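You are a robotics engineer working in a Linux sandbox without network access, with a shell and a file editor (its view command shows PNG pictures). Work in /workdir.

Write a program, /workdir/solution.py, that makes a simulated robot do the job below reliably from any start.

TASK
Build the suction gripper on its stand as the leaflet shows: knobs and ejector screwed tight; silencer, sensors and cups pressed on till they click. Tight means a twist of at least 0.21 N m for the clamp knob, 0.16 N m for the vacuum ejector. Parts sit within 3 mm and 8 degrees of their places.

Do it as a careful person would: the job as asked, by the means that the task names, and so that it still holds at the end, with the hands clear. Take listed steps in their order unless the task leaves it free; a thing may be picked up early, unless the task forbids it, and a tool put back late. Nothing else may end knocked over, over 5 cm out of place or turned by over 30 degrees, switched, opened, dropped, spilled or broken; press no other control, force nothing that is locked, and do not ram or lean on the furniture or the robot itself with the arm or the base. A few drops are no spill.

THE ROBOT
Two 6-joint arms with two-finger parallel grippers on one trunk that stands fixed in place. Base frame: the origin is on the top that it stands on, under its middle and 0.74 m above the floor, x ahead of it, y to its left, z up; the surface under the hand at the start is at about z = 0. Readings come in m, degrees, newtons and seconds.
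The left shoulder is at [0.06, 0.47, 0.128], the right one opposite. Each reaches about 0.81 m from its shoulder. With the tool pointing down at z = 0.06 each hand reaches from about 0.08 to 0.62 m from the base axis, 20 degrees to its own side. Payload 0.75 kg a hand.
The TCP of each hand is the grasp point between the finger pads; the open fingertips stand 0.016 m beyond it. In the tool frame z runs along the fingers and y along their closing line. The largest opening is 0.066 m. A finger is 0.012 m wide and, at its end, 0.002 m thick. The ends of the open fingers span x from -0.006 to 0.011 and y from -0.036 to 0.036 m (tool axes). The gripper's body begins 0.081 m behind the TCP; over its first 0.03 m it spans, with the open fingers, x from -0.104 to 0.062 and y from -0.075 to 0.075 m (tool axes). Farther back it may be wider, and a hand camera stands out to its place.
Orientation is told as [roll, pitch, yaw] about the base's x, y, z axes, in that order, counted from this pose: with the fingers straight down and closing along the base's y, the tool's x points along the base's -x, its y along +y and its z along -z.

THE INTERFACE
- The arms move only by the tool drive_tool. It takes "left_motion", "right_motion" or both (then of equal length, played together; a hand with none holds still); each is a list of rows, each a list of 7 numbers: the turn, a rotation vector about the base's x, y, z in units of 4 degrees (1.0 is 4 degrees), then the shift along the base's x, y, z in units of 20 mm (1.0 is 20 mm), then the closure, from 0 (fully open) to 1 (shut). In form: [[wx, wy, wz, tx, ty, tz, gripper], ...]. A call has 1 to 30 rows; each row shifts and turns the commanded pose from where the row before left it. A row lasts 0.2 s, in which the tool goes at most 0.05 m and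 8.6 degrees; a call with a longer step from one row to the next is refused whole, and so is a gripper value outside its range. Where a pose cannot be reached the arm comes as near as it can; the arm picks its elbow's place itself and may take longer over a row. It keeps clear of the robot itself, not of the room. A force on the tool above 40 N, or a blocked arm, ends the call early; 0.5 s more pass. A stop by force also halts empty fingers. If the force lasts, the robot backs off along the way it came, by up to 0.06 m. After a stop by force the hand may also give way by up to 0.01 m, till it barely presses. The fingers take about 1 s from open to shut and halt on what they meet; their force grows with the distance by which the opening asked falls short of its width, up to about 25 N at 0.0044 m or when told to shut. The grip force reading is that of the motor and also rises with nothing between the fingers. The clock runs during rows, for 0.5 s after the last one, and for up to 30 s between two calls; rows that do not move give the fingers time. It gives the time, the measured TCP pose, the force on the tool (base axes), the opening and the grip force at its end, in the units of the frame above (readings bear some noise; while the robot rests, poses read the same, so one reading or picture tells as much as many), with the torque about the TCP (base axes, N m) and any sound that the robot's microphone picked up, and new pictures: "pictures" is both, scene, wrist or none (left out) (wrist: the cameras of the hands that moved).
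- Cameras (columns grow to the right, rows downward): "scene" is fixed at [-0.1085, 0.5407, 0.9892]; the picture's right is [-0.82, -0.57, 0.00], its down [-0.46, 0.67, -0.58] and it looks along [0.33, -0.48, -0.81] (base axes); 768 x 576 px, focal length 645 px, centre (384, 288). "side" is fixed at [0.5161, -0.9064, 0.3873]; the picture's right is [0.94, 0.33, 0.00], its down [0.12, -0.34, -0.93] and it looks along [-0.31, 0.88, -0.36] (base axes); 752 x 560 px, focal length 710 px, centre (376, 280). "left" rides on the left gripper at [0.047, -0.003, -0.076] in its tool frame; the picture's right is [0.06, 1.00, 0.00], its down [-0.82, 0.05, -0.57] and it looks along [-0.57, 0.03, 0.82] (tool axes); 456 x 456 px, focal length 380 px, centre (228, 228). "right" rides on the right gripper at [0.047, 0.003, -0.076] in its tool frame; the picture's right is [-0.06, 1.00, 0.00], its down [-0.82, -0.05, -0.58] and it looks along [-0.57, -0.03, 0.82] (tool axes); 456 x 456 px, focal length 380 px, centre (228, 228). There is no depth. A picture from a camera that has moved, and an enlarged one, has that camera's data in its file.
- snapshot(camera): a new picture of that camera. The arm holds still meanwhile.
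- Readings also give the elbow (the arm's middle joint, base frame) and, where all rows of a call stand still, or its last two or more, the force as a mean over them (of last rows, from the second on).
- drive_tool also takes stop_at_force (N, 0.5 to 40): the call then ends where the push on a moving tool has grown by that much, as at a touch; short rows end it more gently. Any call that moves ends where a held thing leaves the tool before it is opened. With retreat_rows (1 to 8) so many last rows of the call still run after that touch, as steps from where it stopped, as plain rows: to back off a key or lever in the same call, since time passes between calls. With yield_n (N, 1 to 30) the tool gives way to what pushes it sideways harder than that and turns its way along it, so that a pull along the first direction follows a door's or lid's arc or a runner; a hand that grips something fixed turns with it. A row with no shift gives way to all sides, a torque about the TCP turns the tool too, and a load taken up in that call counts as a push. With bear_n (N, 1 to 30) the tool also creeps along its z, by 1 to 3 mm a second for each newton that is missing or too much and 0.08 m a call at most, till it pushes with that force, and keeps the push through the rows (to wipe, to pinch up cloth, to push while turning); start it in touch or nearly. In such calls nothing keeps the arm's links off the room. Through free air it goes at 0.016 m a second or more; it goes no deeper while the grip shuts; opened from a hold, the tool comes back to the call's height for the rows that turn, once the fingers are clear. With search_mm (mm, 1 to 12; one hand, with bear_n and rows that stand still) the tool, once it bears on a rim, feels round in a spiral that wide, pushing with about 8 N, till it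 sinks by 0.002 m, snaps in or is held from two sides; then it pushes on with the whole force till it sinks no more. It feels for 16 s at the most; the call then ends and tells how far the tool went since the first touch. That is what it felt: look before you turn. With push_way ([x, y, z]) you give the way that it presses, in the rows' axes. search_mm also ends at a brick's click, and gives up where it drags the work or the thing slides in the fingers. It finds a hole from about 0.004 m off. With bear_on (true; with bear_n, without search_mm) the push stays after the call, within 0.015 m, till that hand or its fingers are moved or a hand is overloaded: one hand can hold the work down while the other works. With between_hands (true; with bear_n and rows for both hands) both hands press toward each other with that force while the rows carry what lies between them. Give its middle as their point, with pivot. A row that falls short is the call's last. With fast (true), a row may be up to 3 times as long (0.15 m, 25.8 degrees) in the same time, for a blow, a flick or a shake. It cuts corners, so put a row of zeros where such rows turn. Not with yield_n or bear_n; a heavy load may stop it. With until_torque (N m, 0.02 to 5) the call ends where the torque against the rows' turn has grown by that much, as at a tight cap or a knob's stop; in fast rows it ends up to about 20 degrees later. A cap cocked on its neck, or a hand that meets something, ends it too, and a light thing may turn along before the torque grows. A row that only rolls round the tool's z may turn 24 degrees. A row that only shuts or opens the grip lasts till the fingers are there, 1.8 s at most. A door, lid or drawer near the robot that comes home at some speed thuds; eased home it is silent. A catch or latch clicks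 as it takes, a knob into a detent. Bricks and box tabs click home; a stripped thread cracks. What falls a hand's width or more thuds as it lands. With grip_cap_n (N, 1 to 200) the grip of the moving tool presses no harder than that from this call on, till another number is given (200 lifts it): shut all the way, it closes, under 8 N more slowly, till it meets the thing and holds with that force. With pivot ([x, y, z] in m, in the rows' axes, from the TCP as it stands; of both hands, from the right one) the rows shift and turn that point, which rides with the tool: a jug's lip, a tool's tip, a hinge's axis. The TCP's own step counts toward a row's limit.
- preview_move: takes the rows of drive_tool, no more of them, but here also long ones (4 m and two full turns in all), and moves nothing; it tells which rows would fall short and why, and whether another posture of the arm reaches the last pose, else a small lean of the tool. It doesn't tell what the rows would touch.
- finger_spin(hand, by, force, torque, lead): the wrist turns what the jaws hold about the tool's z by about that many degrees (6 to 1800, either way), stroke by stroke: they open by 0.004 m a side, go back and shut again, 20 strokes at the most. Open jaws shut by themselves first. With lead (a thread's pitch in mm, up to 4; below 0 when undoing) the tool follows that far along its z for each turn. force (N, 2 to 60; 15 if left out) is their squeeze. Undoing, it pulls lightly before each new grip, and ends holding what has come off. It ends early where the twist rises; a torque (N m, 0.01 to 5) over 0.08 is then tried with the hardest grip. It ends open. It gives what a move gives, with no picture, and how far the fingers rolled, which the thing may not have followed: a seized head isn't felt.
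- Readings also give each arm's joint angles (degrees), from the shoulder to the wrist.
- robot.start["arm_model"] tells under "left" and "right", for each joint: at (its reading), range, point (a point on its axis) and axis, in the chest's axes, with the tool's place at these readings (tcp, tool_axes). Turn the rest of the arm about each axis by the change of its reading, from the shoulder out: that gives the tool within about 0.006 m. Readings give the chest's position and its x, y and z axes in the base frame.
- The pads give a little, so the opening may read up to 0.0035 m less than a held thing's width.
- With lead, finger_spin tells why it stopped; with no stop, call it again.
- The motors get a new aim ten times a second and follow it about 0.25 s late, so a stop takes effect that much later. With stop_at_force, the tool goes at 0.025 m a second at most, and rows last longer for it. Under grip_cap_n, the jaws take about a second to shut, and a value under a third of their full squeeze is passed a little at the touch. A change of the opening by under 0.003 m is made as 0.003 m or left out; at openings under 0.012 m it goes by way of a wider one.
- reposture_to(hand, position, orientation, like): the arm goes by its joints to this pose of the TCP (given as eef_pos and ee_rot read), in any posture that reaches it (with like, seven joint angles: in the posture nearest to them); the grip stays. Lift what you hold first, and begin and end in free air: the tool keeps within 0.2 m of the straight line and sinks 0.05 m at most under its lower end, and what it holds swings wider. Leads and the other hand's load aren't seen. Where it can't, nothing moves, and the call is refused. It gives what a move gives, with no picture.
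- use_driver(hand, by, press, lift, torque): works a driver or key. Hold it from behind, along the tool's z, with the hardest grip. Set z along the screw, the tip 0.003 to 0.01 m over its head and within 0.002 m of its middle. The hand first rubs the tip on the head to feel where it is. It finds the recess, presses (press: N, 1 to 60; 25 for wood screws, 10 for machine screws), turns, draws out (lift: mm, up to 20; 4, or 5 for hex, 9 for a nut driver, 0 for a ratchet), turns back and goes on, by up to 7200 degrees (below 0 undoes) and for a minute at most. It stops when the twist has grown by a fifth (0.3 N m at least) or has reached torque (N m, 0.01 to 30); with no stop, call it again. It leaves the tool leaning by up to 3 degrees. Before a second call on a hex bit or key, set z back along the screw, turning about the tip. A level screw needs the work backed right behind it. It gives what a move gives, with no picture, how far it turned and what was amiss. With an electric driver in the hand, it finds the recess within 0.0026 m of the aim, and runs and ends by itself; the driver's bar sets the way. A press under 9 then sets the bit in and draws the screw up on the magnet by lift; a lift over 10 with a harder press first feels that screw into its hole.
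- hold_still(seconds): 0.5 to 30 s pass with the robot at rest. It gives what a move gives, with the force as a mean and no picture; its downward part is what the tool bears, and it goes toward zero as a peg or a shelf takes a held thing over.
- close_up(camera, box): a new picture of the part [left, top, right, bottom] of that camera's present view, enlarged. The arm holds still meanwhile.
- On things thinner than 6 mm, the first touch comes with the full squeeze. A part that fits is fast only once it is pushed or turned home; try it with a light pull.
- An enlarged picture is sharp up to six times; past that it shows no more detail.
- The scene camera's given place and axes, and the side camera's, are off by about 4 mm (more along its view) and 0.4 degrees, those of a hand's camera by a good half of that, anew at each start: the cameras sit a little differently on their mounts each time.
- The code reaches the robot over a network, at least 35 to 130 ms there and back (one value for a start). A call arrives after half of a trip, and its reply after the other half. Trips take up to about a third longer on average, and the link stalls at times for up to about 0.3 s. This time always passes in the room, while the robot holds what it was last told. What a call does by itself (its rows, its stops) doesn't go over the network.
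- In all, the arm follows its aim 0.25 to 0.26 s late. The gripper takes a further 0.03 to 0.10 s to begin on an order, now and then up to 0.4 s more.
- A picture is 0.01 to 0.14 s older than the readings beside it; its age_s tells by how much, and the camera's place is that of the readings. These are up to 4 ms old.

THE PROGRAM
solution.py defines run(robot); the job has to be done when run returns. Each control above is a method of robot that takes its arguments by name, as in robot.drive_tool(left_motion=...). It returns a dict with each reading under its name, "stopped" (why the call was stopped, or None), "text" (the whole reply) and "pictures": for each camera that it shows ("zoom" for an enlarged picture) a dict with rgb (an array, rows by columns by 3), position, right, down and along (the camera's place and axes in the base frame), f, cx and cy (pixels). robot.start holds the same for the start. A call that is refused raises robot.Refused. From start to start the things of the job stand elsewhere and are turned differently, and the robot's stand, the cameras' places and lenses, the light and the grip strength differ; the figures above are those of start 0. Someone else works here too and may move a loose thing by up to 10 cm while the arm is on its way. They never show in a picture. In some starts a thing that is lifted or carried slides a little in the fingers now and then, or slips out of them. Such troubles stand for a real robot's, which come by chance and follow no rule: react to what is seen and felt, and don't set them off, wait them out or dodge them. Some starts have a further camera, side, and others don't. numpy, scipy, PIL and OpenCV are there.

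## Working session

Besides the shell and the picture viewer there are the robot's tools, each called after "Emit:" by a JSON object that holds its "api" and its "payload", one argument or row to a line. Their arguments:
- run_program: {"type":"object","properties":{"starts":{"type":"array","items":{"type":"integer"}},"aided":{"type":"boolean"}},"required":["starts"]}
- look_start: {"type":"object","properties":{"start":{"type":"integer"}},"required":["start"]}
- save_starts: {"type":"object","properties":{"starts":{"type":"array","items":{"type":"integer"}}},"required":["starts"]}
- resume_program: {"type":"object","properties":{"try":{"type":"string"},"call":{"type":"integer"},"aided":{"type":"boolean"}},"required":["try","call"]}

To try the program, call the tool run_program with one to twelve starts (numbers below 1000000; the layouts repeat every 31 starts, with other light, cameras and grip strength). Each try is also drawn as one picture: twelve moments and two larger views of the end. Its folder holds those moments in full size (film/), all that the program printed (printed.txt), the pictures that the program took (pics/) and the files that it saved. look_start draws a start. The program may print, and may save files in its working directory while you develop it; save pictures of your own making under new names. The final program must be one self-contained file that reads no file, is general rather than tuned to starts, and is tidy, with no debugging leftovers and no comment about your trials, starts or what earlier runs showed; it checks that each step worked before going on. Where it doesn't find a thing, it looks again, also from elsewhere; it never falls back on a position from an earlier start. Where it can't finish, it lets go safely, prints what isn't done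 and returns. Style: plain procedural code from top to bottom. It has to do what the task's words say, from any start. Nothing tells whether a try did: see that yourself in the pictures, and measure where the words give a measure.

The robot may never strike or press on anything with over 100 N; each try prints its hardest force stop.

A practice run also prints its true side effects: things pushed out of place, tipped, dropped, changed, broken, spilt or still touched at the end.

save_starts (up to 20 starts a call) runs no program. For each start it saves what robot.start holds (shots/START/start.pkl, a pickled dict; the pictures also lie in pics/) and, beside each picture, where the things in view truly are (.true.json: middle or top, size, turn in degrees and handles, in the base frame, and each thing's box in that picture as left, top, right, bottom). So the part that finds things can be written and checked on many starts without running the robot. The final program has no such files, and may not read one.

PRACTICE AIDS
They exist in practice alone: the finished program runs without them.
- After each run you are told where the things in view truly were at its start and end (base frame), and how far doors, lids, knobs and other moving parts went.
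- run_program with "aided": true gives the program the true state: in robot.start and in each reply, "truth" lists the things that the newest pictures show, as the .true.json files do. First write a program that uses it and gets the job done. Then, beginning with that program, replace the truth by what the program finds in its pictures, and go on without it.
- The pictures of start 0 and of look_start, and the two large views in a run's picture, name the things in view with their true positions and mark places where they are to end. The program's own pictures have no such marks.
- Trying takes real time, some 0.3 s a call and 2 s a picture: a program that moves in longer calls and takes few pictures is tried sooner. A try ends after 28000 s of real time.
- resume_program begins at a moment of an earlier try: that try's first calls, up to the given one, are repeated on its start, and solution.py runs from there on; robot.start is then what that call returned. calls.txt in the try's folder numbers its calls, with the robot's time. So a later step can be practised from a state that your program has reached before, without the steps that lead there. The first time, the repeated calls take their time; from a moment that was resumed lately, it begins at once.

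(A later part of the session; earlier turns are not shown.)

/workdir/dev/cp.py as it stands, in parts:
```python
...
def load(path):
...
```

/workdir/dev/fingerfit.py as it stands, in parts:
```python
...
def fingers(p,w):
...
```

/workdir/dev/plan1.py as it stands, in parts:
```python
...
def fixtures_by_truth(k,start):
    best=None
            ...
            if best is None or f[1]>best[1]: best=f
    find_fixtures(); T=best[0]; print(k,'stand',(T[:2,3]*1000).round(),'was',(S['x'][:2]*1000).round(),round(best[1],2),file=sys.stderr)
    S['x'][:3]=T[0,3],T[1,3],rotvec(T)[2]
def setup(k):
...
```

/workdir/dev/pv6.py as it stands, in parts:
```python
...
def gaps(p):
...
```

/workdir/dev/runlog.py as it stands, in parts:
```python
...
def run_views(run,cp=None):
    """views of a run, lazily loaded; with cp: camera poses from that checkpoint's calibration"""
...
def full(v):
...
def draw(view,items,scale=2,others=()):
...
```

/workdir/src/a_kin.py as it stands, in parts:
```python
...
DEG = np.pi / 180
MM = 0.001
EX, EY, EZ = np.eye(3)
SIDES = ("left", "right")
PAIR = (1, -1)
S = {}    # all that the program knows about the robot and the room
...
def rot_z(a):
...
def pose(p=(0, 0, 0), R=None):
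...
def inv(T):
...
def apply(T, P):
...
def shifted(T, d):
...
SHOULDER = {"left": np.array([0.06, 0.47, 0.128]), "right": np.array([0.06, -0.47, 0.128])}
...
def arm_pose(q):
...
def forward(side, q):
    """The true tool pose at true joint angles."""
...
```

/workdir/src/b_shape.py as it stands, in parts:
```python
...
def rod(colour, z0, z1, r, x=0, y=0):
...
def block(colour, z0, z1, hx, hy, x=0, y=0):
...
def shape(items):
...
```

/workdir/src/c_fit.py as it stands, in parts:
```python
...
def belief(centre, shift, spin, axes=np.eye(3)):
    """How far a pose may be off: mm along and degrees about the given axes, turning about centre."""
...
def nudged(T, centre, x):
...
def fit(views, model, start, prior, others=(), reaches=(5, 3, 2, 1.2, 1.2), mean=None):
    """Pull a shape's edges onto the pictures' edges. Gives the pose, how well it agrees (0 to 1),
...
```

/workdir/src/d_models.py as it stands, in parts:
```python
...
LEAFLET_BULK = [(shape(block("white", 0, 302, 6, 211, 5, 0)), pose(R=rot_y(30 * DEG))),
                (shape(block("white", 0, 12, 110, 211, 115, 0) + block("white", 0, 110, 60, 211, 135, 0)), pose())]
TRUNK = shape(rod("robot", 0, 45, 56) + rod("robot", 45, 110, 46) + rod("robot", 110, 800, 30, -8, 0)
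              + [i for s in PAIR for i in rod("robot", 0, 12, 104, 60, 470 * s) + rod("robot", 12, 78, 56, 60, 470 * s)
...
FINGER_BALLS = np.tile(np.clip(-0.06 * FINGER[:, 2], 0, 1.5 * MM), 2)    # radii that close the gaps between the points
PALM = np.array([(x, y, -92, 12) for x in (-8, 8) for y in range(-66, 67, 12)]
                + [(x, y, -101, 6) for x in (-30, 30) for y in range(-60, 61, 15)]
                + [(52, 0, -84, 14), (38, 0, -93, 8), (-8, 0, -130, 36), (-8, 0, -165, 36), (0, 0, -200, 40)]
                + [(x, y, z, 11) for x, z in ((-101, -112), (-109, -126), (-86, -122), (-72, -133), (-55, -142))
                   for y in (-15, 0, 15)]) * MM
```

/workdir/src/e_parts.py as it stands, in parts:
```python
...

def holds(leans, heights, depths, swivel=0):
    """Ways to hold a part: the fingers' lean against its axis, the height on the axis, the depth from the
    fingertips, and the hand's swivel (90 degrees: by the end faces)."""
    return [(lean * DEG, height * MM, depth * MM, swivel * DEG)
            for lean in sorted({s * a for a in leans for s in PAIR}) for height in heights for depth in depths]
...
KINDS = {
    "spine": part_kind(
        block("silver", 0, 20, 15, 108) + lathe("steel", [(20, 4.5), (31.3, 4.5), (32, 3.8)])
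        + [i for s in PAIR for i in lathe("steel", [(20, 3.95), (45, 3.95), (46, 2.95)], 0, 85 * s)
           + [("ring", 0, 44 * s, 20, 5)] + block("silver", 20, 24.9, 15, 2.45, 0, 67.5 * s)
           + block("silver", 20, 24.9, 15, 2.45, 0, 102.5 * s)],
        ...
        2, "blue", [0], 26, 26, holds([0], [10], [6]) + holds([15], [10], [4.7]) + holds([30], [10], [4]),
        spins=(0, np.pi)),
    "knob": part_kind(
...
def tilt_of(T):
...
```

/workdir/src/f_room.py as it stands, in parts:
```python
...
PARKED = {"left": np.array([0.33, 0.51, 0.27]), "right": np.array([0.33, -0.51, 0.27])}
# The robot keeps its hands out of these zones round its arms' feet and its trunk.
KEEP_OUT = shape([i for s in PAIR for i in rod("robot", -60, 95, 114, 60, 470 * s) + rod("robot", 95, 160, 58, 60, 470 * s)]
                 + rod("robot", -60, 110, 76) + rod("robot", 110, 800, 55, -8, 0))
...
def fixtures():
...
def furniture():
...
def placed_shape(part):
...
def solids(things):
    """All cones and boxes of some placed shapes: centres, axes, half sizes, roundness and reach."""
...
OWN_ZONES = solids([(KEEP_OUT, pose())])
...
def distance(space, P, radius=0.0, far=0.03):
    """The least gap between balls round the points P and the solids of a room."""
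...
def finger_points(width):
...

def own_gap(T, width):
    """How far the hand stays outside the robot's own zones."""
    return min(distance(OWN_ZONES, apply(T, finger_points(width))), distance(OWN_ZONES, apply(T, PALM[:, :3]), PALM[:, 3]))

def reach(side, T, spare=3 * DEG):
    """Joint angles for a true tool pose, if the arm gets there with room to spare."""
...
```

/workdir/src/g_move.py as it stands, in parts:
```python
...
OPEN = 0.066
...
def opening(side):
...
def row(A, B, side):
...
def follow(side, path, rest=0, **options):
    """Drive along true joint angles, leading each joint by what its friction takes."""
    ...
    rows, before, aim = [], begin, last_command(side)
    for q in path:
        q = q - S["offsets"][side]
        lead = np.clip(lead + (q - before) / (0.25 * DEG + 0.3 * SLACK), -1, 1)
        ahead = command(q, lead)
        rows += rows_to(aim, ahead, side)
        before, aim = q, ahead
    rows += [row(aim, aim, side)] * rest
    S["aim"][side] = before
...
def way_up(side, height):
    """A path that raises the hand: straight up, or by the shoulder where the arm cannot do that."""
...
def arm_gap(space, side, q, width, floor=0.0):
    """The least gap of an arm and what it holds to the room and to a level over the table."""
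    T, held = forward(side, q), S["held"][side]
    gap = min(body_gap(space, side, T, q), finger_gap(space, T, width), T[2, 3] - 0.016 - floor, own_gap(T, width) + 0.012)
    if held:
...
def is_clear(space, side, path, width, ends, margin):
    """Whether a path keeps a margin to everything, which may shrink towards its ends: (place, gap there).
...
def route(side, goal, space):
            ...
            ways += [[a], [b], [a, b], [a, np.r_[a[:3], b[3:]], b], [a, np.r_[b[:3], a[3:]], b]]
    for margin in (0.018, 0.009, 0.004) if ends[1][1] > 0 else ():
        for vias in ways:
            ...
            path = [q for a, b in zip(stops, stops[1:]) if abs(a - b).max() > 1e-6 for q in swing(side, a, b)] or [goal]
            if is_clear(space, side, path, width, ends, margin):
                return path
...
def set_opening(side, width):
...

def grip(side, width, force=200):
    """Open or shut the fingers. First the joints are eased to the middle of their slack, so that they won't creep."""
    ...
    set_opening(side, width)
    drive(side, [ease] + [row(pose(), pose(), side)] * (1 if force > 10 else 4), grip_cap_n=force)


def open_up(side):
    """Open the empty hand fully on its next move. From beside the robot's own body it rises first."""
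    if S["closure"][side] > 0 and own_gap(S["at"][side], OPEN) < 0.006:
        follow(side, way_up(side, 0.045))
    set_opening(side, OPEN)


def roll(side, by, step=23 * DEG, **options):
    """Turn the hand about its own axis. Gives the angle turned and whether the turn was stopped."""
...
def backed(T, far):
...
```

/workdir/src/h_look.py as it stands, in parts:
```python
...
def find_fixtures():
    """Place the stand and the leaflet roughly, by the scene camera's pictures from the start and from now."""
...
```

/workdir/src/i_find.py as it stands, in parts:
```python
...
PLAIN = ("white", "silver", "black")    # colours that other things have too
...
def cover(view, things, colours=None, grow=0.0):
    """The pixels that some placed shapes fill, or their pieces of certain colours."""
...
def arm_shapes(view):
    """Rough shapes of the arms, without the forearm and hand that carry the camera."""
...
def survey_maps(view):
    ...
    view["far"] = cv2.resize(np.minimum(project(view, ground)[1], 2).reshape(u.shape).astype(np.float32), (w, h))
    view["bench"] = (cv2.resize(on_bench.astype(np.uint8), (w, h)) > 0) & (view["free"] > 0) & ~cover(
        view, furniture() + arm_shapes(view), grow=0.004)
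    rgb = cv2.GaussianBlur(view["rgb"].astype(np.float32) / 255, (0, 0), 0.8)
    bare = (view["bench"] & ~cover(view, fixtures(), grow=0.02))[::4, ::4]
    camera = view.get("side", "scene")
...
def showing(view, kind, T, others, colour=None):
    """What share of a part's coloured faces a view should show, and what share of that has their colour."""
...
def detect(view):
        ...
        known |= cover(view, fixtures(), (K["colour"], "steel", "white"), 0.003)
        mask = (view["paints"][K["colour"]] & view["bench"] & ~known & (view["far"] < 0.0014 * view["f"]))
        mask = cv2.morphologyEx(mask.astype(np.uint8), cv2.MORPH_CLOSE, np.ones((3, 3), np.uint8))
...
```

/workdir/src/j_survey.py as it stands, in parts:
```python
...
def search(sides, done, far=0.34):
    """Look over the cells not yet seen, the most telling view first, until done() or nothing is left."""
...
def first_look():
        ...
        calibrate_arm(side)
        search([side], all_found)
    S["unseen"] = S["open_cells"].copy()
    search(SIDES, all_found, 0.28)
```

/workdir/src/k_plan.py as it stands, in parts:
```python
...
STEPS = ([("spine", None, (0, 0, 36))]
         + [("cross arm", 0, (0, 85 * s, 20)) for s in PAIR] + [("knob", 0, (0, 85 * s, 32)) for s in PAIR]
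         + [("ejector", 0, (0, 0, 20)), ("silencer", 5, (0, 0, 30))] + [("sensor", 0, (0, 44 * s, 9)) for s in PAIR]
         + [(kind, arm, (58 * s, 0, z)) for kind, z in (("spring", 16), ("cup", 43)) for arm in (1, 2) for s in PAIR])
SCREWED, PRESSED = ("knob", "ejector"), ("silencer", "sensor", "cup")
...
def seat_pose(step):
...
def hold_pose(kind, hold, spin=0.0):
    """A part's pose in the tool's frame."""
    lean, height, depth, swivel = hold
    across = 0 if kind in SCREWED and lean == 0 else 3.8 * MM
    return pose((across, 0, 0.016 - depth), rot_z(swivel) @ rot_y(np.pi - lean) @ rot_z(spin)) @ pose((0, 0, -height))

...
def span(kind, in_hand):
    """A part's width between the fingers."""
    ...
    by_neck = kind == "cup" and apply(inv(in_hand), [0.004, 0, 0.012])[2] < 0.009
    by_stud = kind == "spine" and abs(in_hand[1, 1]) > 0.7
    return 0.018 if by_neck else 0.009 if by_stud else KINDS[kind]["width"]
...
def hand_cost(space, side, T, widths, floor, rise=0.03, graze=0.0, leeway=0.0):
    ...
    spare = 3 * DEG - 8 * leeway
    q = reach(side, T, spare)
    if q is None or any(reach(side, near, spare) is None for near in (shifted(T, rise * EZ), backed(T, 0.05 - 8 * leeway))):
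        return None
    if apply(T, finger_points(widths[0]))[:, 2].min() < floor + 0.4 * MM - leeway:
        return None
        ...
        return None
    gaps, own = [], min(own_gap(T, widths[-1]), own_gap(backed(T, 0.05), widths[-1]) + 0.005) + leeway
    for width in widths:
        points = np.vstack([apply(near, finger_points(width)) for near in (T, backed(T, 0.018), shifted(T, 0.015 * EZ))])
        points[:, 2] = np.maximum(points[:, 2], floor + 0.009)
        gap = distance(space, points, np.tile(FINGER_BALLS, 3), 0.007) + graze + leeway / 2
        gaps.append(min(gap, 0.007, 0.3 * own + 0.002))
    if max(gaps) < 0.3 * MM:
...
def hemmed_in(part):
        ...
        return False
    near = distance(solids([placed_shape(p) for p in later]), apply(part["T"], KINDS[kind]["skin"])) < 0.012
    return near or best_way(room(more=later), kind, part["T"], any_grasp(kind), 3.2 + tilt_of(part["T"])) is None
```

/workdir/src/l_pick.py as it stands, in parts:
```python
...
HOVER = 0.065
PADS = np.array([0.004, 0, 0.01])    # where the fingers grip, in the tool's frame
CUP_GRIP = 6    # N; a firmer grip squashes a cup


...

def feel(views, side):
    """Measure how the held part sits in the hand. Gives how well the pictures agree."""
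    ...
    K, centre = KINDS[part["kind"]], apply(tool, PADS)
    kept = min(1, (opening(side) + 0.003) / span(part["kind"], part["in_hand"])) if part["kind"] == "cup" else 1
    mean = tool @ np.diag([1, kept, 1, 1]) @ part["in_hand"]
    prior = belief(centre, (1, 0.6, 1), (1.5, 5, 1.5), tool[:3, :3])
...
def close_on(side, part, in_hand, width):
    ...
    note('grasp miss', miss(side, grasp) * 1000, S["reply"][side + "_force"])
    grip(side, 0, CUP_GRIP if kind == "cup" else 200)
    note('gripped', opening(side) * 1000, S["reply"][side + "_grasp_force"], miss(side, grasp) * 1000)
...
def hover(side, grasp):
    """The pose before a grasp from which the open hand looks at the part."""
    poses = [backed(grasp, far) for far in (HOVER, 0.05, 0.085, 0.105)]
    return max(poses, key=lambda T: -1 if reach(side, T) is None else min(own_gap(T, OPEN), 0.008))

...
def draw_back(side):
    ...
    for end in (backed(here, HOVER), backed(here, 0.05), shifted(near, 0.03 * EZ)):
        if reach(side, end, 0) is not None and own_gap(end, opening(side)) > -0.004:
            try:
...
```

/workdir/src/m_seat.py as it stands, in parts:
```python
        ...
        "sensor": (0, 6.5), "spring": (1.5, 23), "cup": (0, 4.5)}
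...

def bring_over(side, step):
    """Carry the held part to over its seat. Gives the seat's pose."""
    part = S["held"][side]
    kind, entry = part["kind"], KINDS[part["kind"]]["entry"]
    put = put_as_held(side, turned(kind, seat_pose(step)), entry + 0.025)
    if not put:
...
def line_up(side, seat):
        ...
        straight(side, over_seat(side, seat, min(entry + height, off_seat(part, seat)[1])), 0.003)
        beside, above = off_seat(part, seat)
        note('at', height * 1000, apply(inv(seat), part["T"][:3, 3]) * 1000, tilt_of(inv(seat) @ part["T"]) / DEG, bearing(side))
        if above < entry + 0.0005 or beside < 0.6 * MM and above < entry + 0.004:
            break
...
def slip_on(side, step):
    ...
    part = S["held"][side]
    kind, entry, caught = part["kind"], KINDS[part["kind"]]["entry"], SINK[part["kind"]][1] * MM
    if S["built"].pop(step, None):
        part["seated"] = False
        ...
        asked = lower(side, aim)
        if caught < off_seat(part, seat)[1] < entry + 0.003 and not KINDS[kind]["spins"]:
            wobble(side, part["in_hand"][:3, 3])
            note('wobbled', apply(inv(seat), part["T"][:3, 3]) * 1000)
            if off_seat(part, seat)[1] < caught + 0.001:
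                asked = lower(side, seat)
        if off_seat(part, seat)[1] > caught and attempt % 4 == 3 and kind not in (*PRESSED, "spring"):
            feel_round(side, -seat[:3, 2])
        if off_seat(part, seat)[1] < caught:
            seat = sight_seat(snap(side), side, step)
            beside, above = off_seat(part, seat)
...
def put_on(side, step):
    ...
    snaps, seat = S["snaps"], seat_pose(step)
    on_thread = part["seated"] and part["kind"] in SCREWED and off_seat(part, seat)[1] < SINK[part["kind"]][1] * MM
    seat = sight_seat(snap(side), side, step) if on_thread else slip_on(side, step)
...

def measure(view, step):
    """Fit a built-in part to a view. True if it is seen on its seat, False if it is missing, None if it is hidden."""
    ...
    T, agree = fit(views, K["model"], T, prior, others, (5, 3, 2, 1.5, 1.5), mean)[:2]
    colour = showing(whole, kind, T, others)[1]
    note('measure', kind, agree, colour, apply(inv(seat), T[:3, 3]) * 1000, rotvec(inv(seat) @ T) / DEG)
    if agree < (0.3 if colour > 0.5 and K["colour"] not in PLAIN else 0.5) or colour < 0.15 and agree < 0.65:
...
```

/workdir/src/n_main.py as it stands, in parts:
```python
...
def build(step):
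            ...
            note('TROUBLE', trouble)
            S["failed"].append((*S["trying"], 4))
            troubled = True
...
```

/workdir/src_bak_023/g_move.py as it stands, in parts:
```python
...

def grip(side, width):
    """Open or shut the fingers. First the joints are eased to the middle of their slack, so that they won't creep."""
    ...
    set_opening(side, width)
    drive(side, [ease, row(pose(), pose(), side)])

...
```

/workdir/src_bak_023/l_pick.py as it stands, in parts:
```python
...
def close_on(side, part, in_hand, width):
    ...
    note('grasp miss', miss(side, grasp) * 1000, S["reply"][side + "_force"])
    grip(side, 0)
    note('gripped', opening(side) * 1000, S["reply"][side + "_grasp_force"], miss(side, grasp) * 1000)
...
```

```bash
cd /workdir; cp -r src src_bak_024; python3 - <<'E'
import re
def sub(f,a,b,n=1):
    s=open('src/'+f).read()
    assert s.count(a)>=1,(f,a)
    assert n is None or s.count(a)==n,(f,a,s.count(a))
    open('src/'+f,'w').write(s.replace(a,b))
# 1 cups, full grip
sub('l_pick.py','CUP_GRIP = 6    # N; a firmer grip squashes a cup\n','')
sub('l_pick.py','grip(side, 0, CUP_GRIP if kind == "cup" else 200)','grip(side, 0)')
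sub('g_move.py','def grip(side, width, force=200):','def grip(side, width):')
sub('g_move.py','[ease] + [row(pose(), pose(), side)] * (1 if force > 10 else 4), grip_cap_n=force)','[ease, row(pose(), pose(), side)])')
sub('l_pick.py','''    kept = min(1, (opening(side) + 0.003) / span(part["kind"], part["in_hand"])) if part["kind"] == "cup" else 1
    mean = tool @ np.diag([1, kept, 1, 1]) @ part["in_hand"]''','''    mean = tool @ np.diag([1, roundness(side), 1, 1]) @ part["in_hand"]''')
sub('l_pick.py','def feel(views, side):','''def roundness(side):
    """What share of its width the held part keeps in the grip: a cup is squashed till it sits on its stem."""
    part = S["held"][side]
    return min(1, opening(side) / (0.925 * span("cup", part["in_hand"]))) if part["kind"] == "cup" else 1


def feel(views, side):''')
# 4 own zones
sub('f_room.py','''# The robot keeps its hands out of these zones round its arms' feet and its trunk.
KEEP_OUT = shape([i for s in PAIR for i in rod("robot", -60, 95, 114, 60, 470 * s) + rod("robot", 95, 160, 58, 60, 470 * s)]''',
'''# The robot keeps its open hands, as it reads them, out of these zones round its arms' feet and its trunk.
KEEP_OUT = shape([i for s in PAIR for i in rod("robot", -60, 87, 113, 66, 470 * s) + rod("robot", 87, 160, 52, 63, 470 * s)]''')
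sub('f_room.py','''def own_gap(T, width):
    """How far the hand stays outside the robot's own zones."""
    return min(distance(OWN_ZONES, apply(T, finger_points(width))), distance(OWN_ZONES, apply(T, PALM[:, :3]), PALM[:, 3]))''',
'''def own_gap(side, q):
    """How far the hand stays outside the robot's own zones at some true joint angles."""
    T = shifted(arm_pose(q - S["offsets"][side]), SHOULDER[side])
    return min(distance(OWN_ZONES, apply(T, finger_points(OPEN))), distance(OWN_ZONES, apply(T, PALM[:, :3]), PALM[:, 3]))''')
sub('g_move.py','own_gap(T, width) + 0.012)','own_gap(side, q) + 0.012)')
sub('g_move.py','''def open_up(side):
    """Open the empty hand fully on its next move. From beside the robot's own body it rises first."""
    if S["closure"][side] > 0 and own_gap(S["at"][side], OPEN) < 0.006:
        follow(side, way_up(side, 0.045))
    set_opening(side, OPEN)


''','')
sub('h_look.py','        open_up(side)\n','        set_opening(side, OPEN)\n')
sub('k_plan.py','''    q = reach(side, T, spare)
    if q is None or any(reach(side, near, spare) is None for near in (shifted(T, rise * EZ), backed(T, 0.05 - 8 * leeway))):
        return None''','''    q = reach(side, T, spare)
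    before = None if q is None else reach(side, backed(T, 0.05 - 8 * leeway), spare)
    if before is None or reach(side, shifted(T, rise * EZ), spare) is None:
        return None''')
sub('k_plan.py','''    gaps, own = [], min(own_gap(T, widths[-1]), own_gap(backed(T, 0.05), widths[-1]) + 0.005) + leeway
    for width in widths:
        points = np.vstack([apply(near, finger_points(width)) for near in (T, backed(T, 0.018), shifted(T, 0.015 * EZ))])
        points[:, 2] = np.maximum(points[:, 2], floor + 0.009)
        gap = distance(space, points, np.tile(FINGER_BALLS, 3), 0.007) + graze + leeway / 2
        gaps.append(min(gap, 0.007, 0.3 * own + 0.002))''','''    gaps, own = [], min(own_gap(side, q), own_gap(side, before)) + leeway / 2
    passed = T, backed(T, 0.018), shifted(T, 0.015 * EZ), shifted(T, 0.03 * EZ)
    for width in widths:
        points = np.vstack([apply(near, finger_points(width)) for near in passed])
        points[:, 2] = np.maximum(points[:, 2], floor + 0.009)
        gap = distance(space, points, np.tile(FINGER_BALLS, len(passed)), 0.007) + graze + leeway / 2
        gaps.append(min(gap, 0.007, 0.6 * own + 0.001))''')
sub('l_pick.py','''    poses = [backed(grasp, far) for far in (HOVER, 0.05, 0.085, 0.105)]
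    return max(poses, key=lambda T: -1 if reach(side, T) is None else min(own_gap(T, OPEN), 0.008))''',
'''    poses = [backed(grasp, far) for far in (HOVER, 0.05, 0.085, 0.105)]
    return max(poses, key=lambda T: -1 if reach(side, T) is None else min(own_gap(side, reach(side, T)), 0.005))''')
sub('l_pick.py','''        if reach(side, end, 0) is not None and own_gap(end, opening(side)) > -0.004:''','''        q = reach(side, end, 0)
        if q is not None and own_gap(side, q) > -0.002:''')
sub('n_main.py','''S["failed"].append((*S["trying"], 4))''','''S["failed"].append((*S["trying"], 30 if "reach" in str(trouble) else 4))''')
# 5 stem holds
sub('e_parts.py','''def holds(leans, heights, depths, swivel=0):
    """Ways to hold a part: the fingers' lean against its axis, the height on the axis, the depth from the
    fingertips, and the hand's swivel (90 degrees: by the end faces)."""
    return [(lean * DEG, height * MM, depth * MM, swivel * DEG)''','''def holds(leans, heights, depths, swivel=0, aside=0):
    """Ways to hold a part: the fingers' lean against its axis, the height on the axis, the depth from the
    fingertips, the hand's swivel (90 degrees: by the end faces), and how far the axis is aside of the fingers."""
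    return [(lean * DEG, height * MM, depth * MM, swivel * DEG, aside * MM)''')
sub('e_parts.py','''        spins=(0, np.pi)),''','''        [hold for s in PAIR for hold in holds((0, 15, 30, 45), [34], [5.5], aside=58 * s)], spins=(0, np.pi)),''')
sub('k_plan.py','lean, height, depth, swivel = hold','lean, height, depth, swivel, aside = hold')
sub('k_plan.py','pose((across, 0, 0.016 - depth)','pose((across, aside, 0.016 - depth)')
sub('k_plan.py','''by_stud = kind == "spine" and abs(in_hand[1, 1]) > 0.7''','''by_stud = KINDS[kind]["spins"] and abs(in_hand[1, int(kind == "spine")]) > 0.7''')
# 3 hooking
sub('g_move.py','''    for q in path:
        p = forward(side, q)[:3, 3]
        floor = min(0.042, *(np.linalg.norm((p - end)[:2]) for end, _ in ends))
        wanted = min(margin, *(gap - 0.25 * abs(gap) - 0.001 + 0.1 * np.linalg.norm(p - end) for end, gap in ends))
        if arm_gap(space, side, q, width, floor) < wanted:
            return False
    return True''','''    gap = ends[0][1]
    for before, after in zip(path, path[1:]):
        for share in (1 / 3, 2 / 3, 1) if gap < 0.018 else (1,):
            q = before + share * (after - before)
            p = forward(side, q)[:3, 3]
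            floor = min(0.042, *(np.linalg.norm((p - end)[:2]) for end, _ in ends))
            wanted = min(margin, *(had - 0.25 * abs(had) - 0.001 + 0.1 * np.linalg.norm(p - end) for end, had in ends))
            gap = arm_gap(space, side, q, width, floor)
            if gap < wanted:
                return False
    return True''')
sub('g_move.py','''    for margin in (0.018, 0.009, 0.004) if ends[1][1] > 0 else ():''','''    back = reach(side, backed(S["at"][side], 0.045), 0)
    ways += [[back] + vias for vias in ways if back is not None and ends[0][1] < 0.012]
    for margin in (0.018, 0.009, 0.004) if ends[1][1] > 0 else ():''')
sub('g_move.py','if is_clear(space, side, path, width, ends, margin):','if is_clear(space, side, [here] + path, width, ends, margin):')
sub('k_plan.py','''    near = distance(solids([placed_shape(p) for p in later]), apply(part["T"], KINDS[kind]["skin"])) < 0.012''',
'''    swept = np.vstack([apply(shifted(part["T"], rise * EZ), KINDS[kind]["skin"]) for rise in (0, 0.02, 0.04)])
    near = distance(solids([placed_shape(p) for p in later]), swept) < 0.012''')
# 6 leaflet foot
sub('d_models.py','TRUNK = shape(','''LEAFLET_PRINT = shape(block("white", 34, 302, 6, 211, 5, 0))    # the sheet without its blank lower margin
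TRUNK = shape(''')
sub('i_find.py','''    view["bench"] = (cv2.resize(on_bench.astype(np.uint8), (w, h)) > 0) & (view["free"] > 0) & ~cover(
        view, furniture() + arm_shapes(view), grow=0.004)''','''    hiding = [(TRUNK, pose()), (LEAFLET_PRINT, S["leaflet"] @ LEAFLET_BULK[0][1])] + arm_shapes(view)
    view["bench"] = (cv2.resize(on_bench.astype(np.uint8), (w, h)) > 0) & (view["free"] > 0)
    view["bench"] &= ~cover(view, hiding, grow=0.004)''')
sub('i_find.py','''~cover(view, fixtures(), grow=0.02))[::4, ::4]''','''~cover(view, fixtures() + furniture()[1:], grow=0.02))[::4, ::4]''')
sub('i_find.py','''        mask = (view["paints"][K["colour"]] & view["bench"] & ~known''','''        if K["colour"] in PLAIN:
            known |= cover(view, furniture(), grow=0.004)
        mask = (view["paints"][K["colour"]] & view["bench"] & ~known''')
sub('j_survey.py','''    find_fixtures()
    space = solids(furniture())''','''    find_fixtures()
    rough, space = S["stand"][:3, 3], solids(furniture())''')
sub('j_survey.py','''        search([side], all_found)
''','''        if np.linalg.norm(S["stand"][:3, 3] - rough) < 0.03:    # the scene camera misplaces the leaflet as much
            S["leaflet"], rough = shifted(S["leaflet"], S["stand"][:3, 3] - rough), S["stand"][:3, 3]
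        search([side], all_found)
''')
E
grep -n "OPEN = " src/*.py; grep -n "own_gap\|open_up" src/*.py dev/plan1.py dev/fake.py; cd dev; python3 m1.py 024_start127 986 994; cat an26.py | head -30
```

```text
src/g_move.py:4:OPEN = 0.066
src/f_room.py:90:def own_gap(side, q):
src/g_move.py:150:    gap = min(body_gap(space, side, T, q), finger_gap(space, T, width), T[2, 3] - 0.016 - floor, own_gap(side, q) + 0.012)
src/k_plan.py:78:    gaps, own = [], min(own_gap(side, q), own_gap(side, before)) + leeway / 2
src/l_pick.py:128:    return max(poses, key=lambda T: -1 if reach(side, T) is None else min(own_gap(side, reach(side, T)), 0.005))
src/l_pick.py:176:        if q is not None and own_gap(side, q) > -0.002:
[0.5322 0.0391 0.0051] [-0.3433  0.47   -2.1771]
986 [('cup', array([0.541, 0.176, 0.015]), np.float64(0.79), 83)]
994 [('cup', array([0.541, 0.176, 0.015]), np.float64(0.79), 83)]
from runlog import *
import re,sys
for r in sorted(glob.glob('/workdir/runs/%s_*'%sys.argv[1])):
    E=entries(r); C={e[1]:e for e in E if e[0]=='call'}
    L=[l.split(None,3) for l in open(r+'/notes.txt') if re.match(r' *\d+ +[\d.]+ ',l) and len(l.split())>2]
    L=[x+['']*(4-len(x)) for x in L]
    kind=None; seq=[]
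    for i,(n,t,tag,rest) in enumerate(L):
        n=int(n)
        if tag=='===': kind=rest.split()[2]
        if kind!='cup': continue
        if tag=='plan': side=rest.split()[1]; lean=rest.split()[2]; seq=[]
        if tag in('at','lower'):
            p=eval(rest[rest.index('['):rest.index(']')+1]); seq.append('%.1f:%.0f'%(p[2],C[n][4][side+'_grip_width']*1000))
        if tag=='seen':
            nx=[x for x in L[i+1:i+4] if x[2]=='measure'][:1]
            m=re.findall(r'-?[\d.]+',nx[0][3]) if nx else None
            print(r[-3:],n,side[0],lean,' '.join(seq[-8:]),'| seen',rest.split()[1:4],'| meas',m and (m[0],'z',m[4],'tilt %.0f'%np.hypot(float(m[5]),float(m[6]))))
            seq=[]
```

```bash
cd /workdir/dev; python3 an26.py 023 | cut -c1-210; grep -h "cup" ../runs/024_start145/notes.txt | grep -n measure | cut -c1-120
```

```text
101 641 l 0 5.9:21 14.2:21 10.9:21 10.2:21 6.7:21 6.2:21 5.0:21 4.5:24 | seen ['1.294', '4.445', '0.783'] | meas ('0.944', 'z', '0.91', 'tilt 1')
101 717 r 15 6.2:22 6.0:22 12.6:22 12.2:22 9.7:22 5.3:21 2.5:30 -1.2:32 | seen ['0.764', '-1.161', '0.207'] | meas ('0.987', 'z', '0.96', 'tilt 0')
101 756 r 0 11.6:21 5.9:21 5.8:21 | seen ['2.046', '-1.859', '0.545'] | meas ('0.968', 'z', '0.48', 'tilt 1')
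101 797 r 0 12.2:31 11.4:31 4.7:31 2.0:31 0.7:31 | seen ['0.804', '0.751', '0.31'] | meas ('0.978', 'z', '0.64', 'tilt 1')
103 770 l 0 11.2:22 8.6:22 8.6:22 8.6:22 6.3:22 5.4:22 1.9:30 | seen ['1.566', '1.981', '0.505'] | meas ('0.945', 'z', '0.58', 'tilt 0')
103 815 r 15 13.3:22 12.8:22 10.0:22 10.0:22 8.3:22 6.3:22 | seen ['0.475', '-1.458', '0.277'] | meas ('0.967', 'z', '1.15', 'tilt 1')
103 858 r 0 12.1:31 10.8:31 3.7:31 -0.2:31 | seen ['1.665', '-0.17', '0.094'] | meas ('0.955', 'z', '0.42', 'tilt 1')
103 899 r 15 10.6:31 5.3:31 2.7:31 0.5:31 | seen ['0.454', '0.469', '0.404'] | meas ('0.968', 'z', '0.76', 'tilt 0')
105 700 l 0 9.0:31 5.3:31 5.2:31 4.4:31 3.8:31 | seen ['0.979', '3.799', '0.441'] | meas ('0.931', 'z', '0.16', 'tilt 2')
105 749 r 15 5.6:22 5.1:22 5.1:22 5.1:22 6.8:32 4.8:32 3.9:32 2.6:32 | seen ['0.727', '2.658', '0.429'] | meas ('0.992', 'z', '0.35', 'tilt 1')
105 792 r 0 9.6:32 9.1:32 8.1:32 5.4:32 4.1:32 3.7:32 | seen ['0.757', '3.72', '0.596'] | meas ('0.957', 'z', '0.84', 'tilt 2')
105 831 r 0 12.9:32 10.3:32 5.0:32 2.6:32 -0.1:32 | seen ['0.867', '-0.058', '0.281'] | meas ('0.935', 'z', '0.71', 'tilt 2')
106 635 l 30 11.7:22 6.1:22 0.8:32 -0.1:32 | seen ['1.245', '-0.136', '0.244'] | meas ('0.976', 'z', '1.36', 'tilt 0')
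106 682 r 30 10.3:22 6.5:22 6.5:22 12.5:22 10.1:22 7.2:22 6.3:22 0.9:33 | seen ['2.098', '0.939', '0.263'] | meas ('0.945', 'z', '0.61', 'tilt 1')
106 724 r 0 11.1:22 10.9:22 10.8:22 9.9:22 7.1:22 4.3:28 -0.7:32 | seen ['0.754', '-0.525', '0.22'] | meas ('0.957', 'z', '1.04', 'tilt 2')
106 763 r 0 11.0:32 7.7:32 4.0:32 -0.2:32 | seen ['1.18', '-0.225', '0.478'] | meas ('0.94', 'z', '0.7', 'tilt 0')
107 714 l 0 11.1:20 10.9:20 8.6:20 5.3:20 4.5:20 | seen ['2.201', '4.065', '2.932'] | meas ('0.981', 'z', '0.32', 'tilt 1')
107 771 r 30 7.0:21 7.0:21 6.9:21 9.2:21 7.0:21 7.0:21 6.9:21 0.2:31 | seen ['1.612', '0.152', '0.09'] | meas ('0.979', 'z', '0.3', 'tilt 0')
107 834 r 0 5.1:22 13.9:22 8.8:22 8.2:22 6.4:22 6.2:22 4.8:22 4.5:22 | seen ['1.183', '4.846', '1.569'] | meas None
107 896 r 0 6.1:22 6.1:22 12.3:22 5.9:22 5.7:22 5.2:22 4.9:22 4.2:22 | seen ['2.805', '4.054', '0.61'] | meas ('0.109', 'z', '3.75', 'tilt 1')
107 926 r 0 9.8:21 10.2:21 13.3:21 11.3:21 6.8:21 6.7:21 | seen ['0.741', '-0.505', '0.645'] | meas ('0.867', 'z', '0.83', 'tilt 2')
107 971 l 15 6.4:31 4.9:31 4.8:31 4.6:31 | seen ['1.527', '-0.9', '0.626'] | meas ('0.977', 'z', '1.11', 'tilt 1')
109 632 l 0 10.8:31 10.5:31 9.5:31 5.5:31 3.9:31 0.2:31 | seen ['1.581', '0.245', '0.333'] | meas ('0.947', 'z', '0.84', 'tilt 2')
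109 671 l 0 12.7:32 10.1:32 9.7:32 8.3:32 6.2:32 2.7:32 0.5:32 | seen ['1.272', '0.46', '0.226'] | meas ('0.94', 'z', '0.71', 'tilt 2')
109 711 r 15 16.2:22 10.7:22 7.2:22 5.4:22 | seen ['0.771', '-0.893', '0.584'] | meas ('0.989', 'z', '0.66', 'tilt 0')
109 755 r 0 10.6:32 6.9:32 5.7:32 3.8:32 -1.1:32 | seen ['1.042', '-1.092', '0.321'] | meas ('0.951', 'z', '0.38', 'tilt 1')
110 802 l 0 11.1:22 6.2:22 5.6:22 | seen ['1.275', '-1.087', '0.832'] | meas ('0.967', 'z', '0.48', 'tilt 1')
110 841 l 15 11.5:32 6.2:32 4.6:32 | seen ['2.367', '-0.413', '0.53'] | meas ('0.989', 'z', '0.52', 'tilt 3')
110 934 r 0 3.7:32 1.4:32 6.9:32 8.5:32 7.8:32 6.1:32 5.0:32 3.7:32 | seen ['1.548', '3.932', '0.714'] | meas ('0.914', 'z', '0.76', 'tilt 0')
110 983 r 15 12.1:31 12.1:31 8.4:31 5.7:31 3.5:31 -0.9:31 | seen ['0.284', '-1.045', '0.225'] | meas ('0.973', 'z', '0.77', 'tilt 1')
113 847 l 15 5.4:22 5.2:22 5.2:22 10.0:22 9.5:22 6.3:22 4.9:22 4.6:22 | seen ['1.156', '-2.221', '1.279'] | meas ('0.987', 'z', '0.52', 'tilt 1')
113 903 r 30 6.3:32 6.2:32 15.9:32 12.8:32 10.8:32 7.5:32 8.3:32 5.6:32 | seen ['3.682', '-0.329', '0.581'] | meas None
113 923 r 30 6.2:32 6.1:32 10.3:32 10.4:32 10.8:32 8.6:32 6.1:32 6.0:32 | seen ['3.071', '-0.077', '0.579'] | meas None
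113 950 r 30 7.6:32 6.3:32 13.0:32 13.1:32 6.8:32 6.7:32 5.2:32 5.1:32 | seen ['4.039', '-0.989', '0.251'] | meas None
113 969 r 30 6.0:32 6.1:32 6.0:32 10.7:32 6.0:32 5.9:32 3.4:32 -0.0:32 | seen ['3.36', '-0.016', '0.368'] | meas None
113 1019 l 0 11.4:33 7.9:33 6.8:33 5.4:33 | seen ['1.702', '-1.307', '0.426'] | meas ('0.966', 'z', '0.65', 'tilt 2')
113 1069 r 0 7.7:32 6.3:32 4.8:32 4.6:32 7.3:32 2.2:32 1.2:32 0.3:32 | seen ['1.435', '0.343', '0.19'] | meas ('0.934', 'z', '0.93', 'tilt 1')
113 1127 r 0 10.0:30 9.0:30 6.7:30 5.5:30 5.3:30 1.8:30 | seen ['1.844', '1.877', '1.184'] | meas ('0.919', 'z', '0.96', 'tilt 1')
115 762 l 0 13.2:22 10.1:22 9.2:22 8.9:22 5.7:22 4.4:27 -0.3:32 | seen ['1.019', '-0.339', '0.256'] | meas ('0.954', 'z', '0.38', 'tilt 1')
115 805 l -30 10.4:20 9.0:20 8.0:20 6.8:20 5.4:28 0.1:30 | seen ['3.98', '-1.258', '24.465'] | meas None
115 817 l -30 11.7:30 11.5:30 10.6:30 10.6:30 5.5:30 2.1:30 0.1:30 | seen ['1.166', '0.129', '0.08'] | meas ('0.36', 'z', '6.4', 'tilt 3')
115 879 r 15 6.0:22 5.8:22 12.7:23 11.3:23 16.4:23 11.2:23 5.9:23 5.7:23 | seen ['1.65', '-0.385', '0.616'] | meas ('0.987', 'z', '1.06', 'tilt 1')
115 920 r 0 11.8:32 13.3:32 15.6:32 12.2:32 3.6:32 -0.1:32 | seen ['0.958', '-0.064', '0.097'] | meas ('0.942', 'z', '0.66', 'tilt 0')
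t93 786 r 30 7.3:23 7.1:22 16.2:32 9.2:32 12.0:32 10.6:32 10.0:32 1.3:32 | seen ['2.897', '1.264', '0.541'] | meas ('0.926', 'z', '0.86', 'tilt 0')
t93 853 r 15 6.5:22 6.6:22 17.0:22 13.0:22 13.4:22 11.3:22 7.3:22 6.0:21 | seen ['1.437', '-0.169', '0.375'] | meas ('0.98', 'z', '0.74', 'tilt 1')
t93 904 r 15 7.2:22 7.1:22 12.3:22 9.5:22 9.2:22 7.0:22 4.2:29 -0.1:32 | seen ['1.013', '-0.124', '0.161'] | meas ('0.985', 'z', '0.75', 'tilt 1')
t93 946 r -60 11.5:33 10.5:33 9.4:33 7.7:33 7.1:33 1.6:33 1.5:33 | seen ['1.684', '1.067', '0.485'] | meas ('0.738', 'z', '0.62', 'tilt 0')
t94 714 l 0 15.3:22 12.0:22 9.1:22 7.1:22 6.0:22 4.8:22 1.9:30 | seen ['0.894', '1.856', '0.455'] | meas ('0.902', 'z', '0.54', 'tilt 0')
t94 753 r 15 12.4:22 9.8:22 9.8:22 12.9:22 7.8:22 6.7:22 | seen ['1.075', '-0.884', '0.685'] | meas ('0.975', 'z', '0.89', 'tilt 2')
t94 795 r 0 9.3:32 9.2:32 9.3:32 9.2:32 7.6:32 2.4:32 0.4:32 | seen ['0.633', '0.422', '0.193'] | meas ('0.927', 'z', '0.76', 'tilt 0')
t94 836 r 15 11.7:33 10.6:33 10.2:33 8.7:33 5.0:33 2.2:33 0.7:33 | seen ['0.42', '0.659', '0.533'] | meas ('0.98', 'z', '0.44', 'tilt 1')
t97 687 l 0 11.8:22 9.7:22 8.8:22 6.9:22 6.5:22 | seen ['1.463', '-1.097', '0.48'] | meas ('0.941', 'z', '0.76', 'tilt 1')
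t97 732 l 0 12.5:22 11.6:22 9.4:22 6.3:22 11.5:22 5.6:22 5.3:22 | seen ['0.917', '-2.126', '0.636'] | meas ('0.983', 'z', '0.84', 'tilt 1')
t97 780 r 15 11.5:22 9.7:22 7.0:22 6.9:22 4.9:22 5.0:22 4.4:27 | seen ['2.598', '4.515', '0.285'] | meas None
t97 790 r 15 12.3:32 8.3:32 5.9:32 5.7:32 | seen ['1.288', '-0.269', '0.713'] | meas ('0.979', 'z', '0.73', 'tilt 0')
t97 834 r 15 11.6:31 11.2:31 5.1:31 4.9:31 3.4:31 | seen ['1.373', '3.491', '0.967'] | meas ('0.989', 'z', '0.67', 'tilt 1')
16: 723 1154.2 measure cup 0.076 0.875 [-0.22, 0.03, 1.04] [-0.14, -0.56, -0.0]
17: 726 1162.2 measure cup 0.276 0.938 [-0.4, 0.2, 5.13] [-6.83, -3.95, 0.01]
18: 728 1164.8 measure cup 0.21 1.0 [-2.71, -0.76, 3.6] [-1.32, -4.48, 0.01]
```

```bash
cd /workdir; python3 dev/show.py runs/024_start145 0.8 722 723 724 726 728 >/dev/null; grep -h "measure cup" runs/024_start126/notes.txt runs/024_start143/notes.txt | cut -c1-110
```

```text
 728 1211.6 measure cup 0.957 1.0 [0.47, -0.62, 0.27] [-1.51, -1.05, 0.01]
 730 1212.9 measure cup 0.957 1.0 [0.51, -0.6, 0.39] [-1.43, -1.09, -0.0]
 741 1228.2 measure cup 0.948 1.0 [0.52, -0.45, -0.79] [-1.37, -1.06, -0.0]
 766 1270.6 measure cup 0.091 0.875 [0.12, -0.54, -0.03] [1.37, 0.39, 0.0]
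 769 1278.5 measure cup 0.221 0.941 [-0.4, 0.71, 2.98] [-3.82, -0.12, -0.0]
 771 1281.3 measure cup 0.224 0.75 [-0.05, -0.54, 2.45] [-0.43, -0.28, -0.0]
1059 1662.5 measure cup 0.959 1.0 [0.5, -0.31, 0.55] [0.19, -1.27, 0.0]
1061 1663.9 measure cup 0.917 1.0 [0.18, -0.49, 0.69] [0.01, -0.21, -0.0]
1074 1680.8 measure cup 0.899 1.0 [0.19, -0.47, -0.28] [-0.01, -0.1, -0.0]
1115 1755.5 measure cup 0.985 1.0 [-0.32, 0.09, 0.92] [-0.25, -0.88, 0.0]
1118 1765.1 measure cup 0.911 1.0 [-0.9, -0.26, 0.69] [-0.07, 0.53, -0.0]
1131 1782.0 measure cup 0.941 1.0 [-0.74, 0.04, -0.43] [-0.0, 0.49, -0.0]
 698 1103.0 measure cup 0.096 0.0 [0.34, 0.3, -0.48] [0.31, 0.61, 0.0]
 700 1105.6 measure cup 0.135 0.0 [0.23, -0.13, 2.39] [-2.79, -2.14, -0.0]
 702 1111.1 measure cup 0.178 0.0 [0.13, 0.27, -0.75] [0.59, 0.61, 0.0]
 729 1154.8 measure cup 0.068 1.0 [-0.1, 0.27, -2.64] [-0.73, -0.26, 0.0]
 732 1162.4 measure cup 0.269 1.0 [-0.89, 0.9, 2.89] [-8.58, -0.54, 0.01]
 734 1165.0 measure cup 0.279 1.0 [-1.17, 1.5, 2.47] [-10.02, -3.2, 0.0]
1060 1574.5 measure cup 0.1 0.0 [-0.69, -0.08, 0.32] [0.1, -1.88, -0.0]
1062 1577.5 measure cup 0.219 0.0 [0.84, -0.05, 0.38] [0.39, -0.84, -0.0]
1064 1583.1 measure cup 0.096 0.0 [0.37, -0.21, -2.11] [-0.75, -1.57, 0.0]
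1101 1633.0 measure cup 0.136 0.0 [-0.5, 1.27, 0.55] [-3.36, -1.64, -0.0]
1103 1638.6 measure cup 0.171 0.0 [0.08, -0.39, 1.29] [2.68, 1.67, 0.0]
1105 1641.2 measure cup 0.16 0.0 [-0.03, 0.1, 1.19] [0.01, -0.21, 0.0]
1145 1709.5 measure cup 0.094 0.0 [-0.13, -0.23, 0.81] [0.62, -0.37, 0.0]
1147 1712.5 measure cup 0.231 0.0 [0.09, -0.59, 1.36] [0.15, 0.66, -0.0]
1149 1718.1 measure cup 0.115 0.0 [-0.15, -0.2, -0.46] [0.79, -0.37, -0.0]
```

```bash
cd /workdir; python3 - <<'E'
def sub(f,a,b,n=1):
    s=open('src/'+f).read()
    assert s.count(a)==n,(f,a,s.count(a))
    open('src/'+f,'w').write(s.replace(a,b))
sub('m_seat.py','''def bring_over(side, step):''','''def over_rim(side, seat):
    """How far the held part still is from being past its seat's rim. A cup that stays squashed has to sink deeper."""
    part = S["held"][side]
    return off_seat(part, seat)[1] - SINK[part["kind"]][1] * MM + (0.002 if roundness(side) < 0.8 else 0)


def bring_over(side, step):''')
sub('m_seat.py','''    kind, entry, caught = part["kind"], KINDS[part["kind"]]["entry"], SINK[part["kind"]][1] * MM
''','''    kind, entry = part["kind"], KINDS[part["kind"]]["entry"]
''')
sub('m_seat.py','''        if caught < off_seat(part, seat)[1] < entry + 0.003 and not KINDS[kind]["spins"]:''','''        if over_rim(side, seat) > 0 and off_seat(part, seat)[1] < entry + 0.003 and not KINDS[kind]["spins"]:''')
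sub('m_seat.py','''            if off_seat(part, seat)[1] < caught + 0.001:''','''            if over_rim(side, seat) < 0.001:''')
sub('m_seat.py','''        if off_seat(part, seat)[1] > caught and attempt''','''        if over_rim(side, seat) > 0 and attempt''')
sub('m_seat.py','''        if off_seat(part, seat)[1] < caught:
            seat''','''        if over_rim(side, seat) < 0:
            seat''')
sub('m_seat.py','''            beside, above = off_seat(part, seat)
            note('seen', attempt, beside * 1000, above * 1000, tilt_of(inv(seat) @ part["T"]) / DEG)
            if above < caught and beside < 0.005 and''','''            note('seen', attempt, *(1000 * np.array(off_seat(part, seat))), tilt_of(inv(seat) @ part["T"]) / DEG, opening(side))
            if over_rim(side, seat) < 0 and off_seat(part, seat)[0] < 0.005 and''')
sub('m_seat.py','''part["kind"] in SCREWED and off_seat(part, seat)[1] < SINK[part["kind"]][1] * MM''','''part["kind"] in SCREWED and over_rim(side, seat) < 0''')
sub('m_seat.py','''def measure(view, step):''','''def fit_crooked(views, kind, seat, others):
    """Fit a part that hangs crooked on the rim of its seat. Gives its pose and how well the pictures agree."""
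    model, entry = KINDS[kind]["model"], KINDS[kind]["entry"]
    pivot, raised_by = apply(seat, entry * EZ), 0.4 * entry * EZ
    prior = belief(pivot, (2, 2, 3), 12)
    starts = [nudged(shifted(seat, raised_by), pivot, np.r_[0, 0, 0, lean * DEG * rot_z(a * DEG)[0]])
              for lean, step in ((15, 60), (32, 45)) for a in range(0, 360, step)]
    fits = [fit(views[:1], model, start, prior, others, (8, 5, 3, 2, 1.2)) for start in starts]
    rough = max(fits, key=lambda f: f[1])[0]
    return fit(views, model, rough, prior, others, (5, 3, 2, 1.5, 1.5))[:2]


def measure(view, step):''')
sub('m_seat.py','''    colour = showing(whole, kind, T, others)[1]
    note('measure\'''','''    if agree < 0.6 and kind in PRESSED and showing(whole, kind, T, others)[1] > 0.3:
        T, agree = max((T, agree + 0.1), fit_crooked(views, kind, seat, others), key=lambda f: f[1])
    colour = showing(whole, kind, T, others)[1]
    note('measure\'''')
E
cd dev; cat > m3.py <<'E'
from runlog import *
import sys
def note(*a): print(*[np.round(x,2).tolist() if isinstance(x,(np.ndarray,float)) else x for x in a])
ims=[]
for spec in sys.argv[1:]:
  run,ns=spec.split(':'); r='/workdir/runs/'+run; V=run_views(r)
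  for n in map(int,ns.split(',')):
    cps=sorted(glob.glob(r+'/cp_*.pkl'),key=lambda f:int(f.split('_')[-1][:-4]))
    S.update(pickle.load(open([c for c in cps if int(c.split('_')[-1][:-4])<=n][-1],'rb'))[0])
    a,z=[full(v) for v in V if v['n']<=n][-2:]
    S['parts']=z['parts']; S['held']=dict.fromkeys(SIDES)
    step=int([l.split()[4] for l in open(r+'/notes.txt') if '=== STEP' in l and int(l.split()[0])<=n][-1])
    part=min([p for p in S['parts'] if p['kind']==STEPS[step][0]],key=lambda p:np.linalg.norm(p['T'][:3,3]-seat_pose(step)[:3,3]))
    S['built'][step]=part; zoom=lambda *x:z
    print(run,n,measure(a,step))
    ims.append(draw(z,[(KINDS[part['kind']]['model'],part['T'],(255,0,255))],380/z['rgb'].shape[0]))
c=5; ims+=[0*ims[0]]*(-len(ims)%c); cv2.imwrite('../tmp/a.png',np.vstack([np.hstack(ims[i:i+c]) for i in range(0,len(ims),c)]))
E
python3 m3.py 024_start145:723,726,728 024_start126:766,769,771 024_start143:729,732,734
```

```text
Traceback (most recent call last):
  File "<string>", line 12, in call
KeyError: 'robot'

During handling of the above exception, another exception occurred:

Traceback (most recent call last):
  File "/workdir/dev/m3.py", line 15, in <module>
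    print(run,n,measure(a,step))
                ~~~~~~~^^^^^^^^
  File "<string>", line 237, in measure
  File "<string>", line 40, in zoom
  File "<string>", line 13, in call
KeyError: 'robot'
```

View /workdir/tmp/a.png

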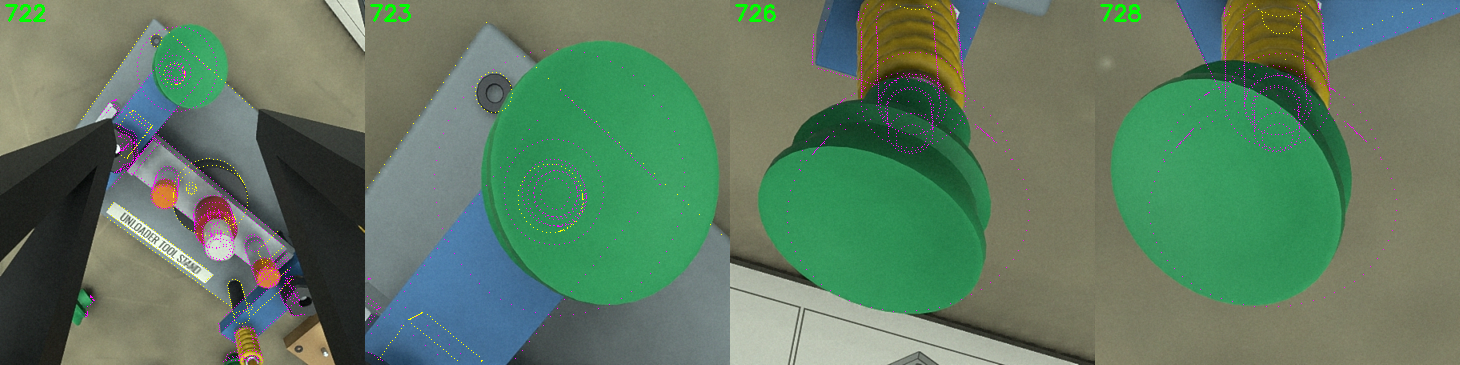

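```bash
cd /workdir/dev; sed -i 's/zoom=lambda \*x:z/import runlog; runlog.zoom=lambda *x:z; runlog.note=note/' m3.py; python3 m3.py 024_start145:723,726,728 024_start126:766,769,771 024_start143:729,732,734
```

```text
measure cup 0.92 1.0 [0.66, 0.27, 3.76] [2.96, -21.79, -3.89]
024_start145 723 True
measure cup 0.71 1.0 [0.94, 0.03, 3.7] [2.0, -22.01, 0.35]
024_start145 726 True
measure cup 0.8 1.0 [0.7, -0.58, 3.85] [2.44, -22.09, -1.36]
024_start145 728 True
measure cup 0.91 1.0 [0.82, 2.8, 3.92] [16.98, -22.28, -3.56]
024_start126 766 True
measure cup 0.7 1.0 [0.41, 2.64, 3.74] [15.85, -23.01, 2.19]
024_start126 769 True
measure cup 0.7 1.0 [0.99, 0.77, 3.51] [15.9, -22.98, 1.44]
024_start126 771 True
measure cup 0.82 1.0 [-1.14, 0.07, 2.89] [-19.05, -6.19, 1.66]
024_start143 729 True
measure cup 0.71 1.0 [-0.57, -0.0, 3.7] [-21.98, -8.06, -3.49]
024_start143 732 True
measure cup 0.92 1.0 [0.02, -1.83, 3.6] [-22.23, -8.14, -3.94]
024_start143 734 True
```

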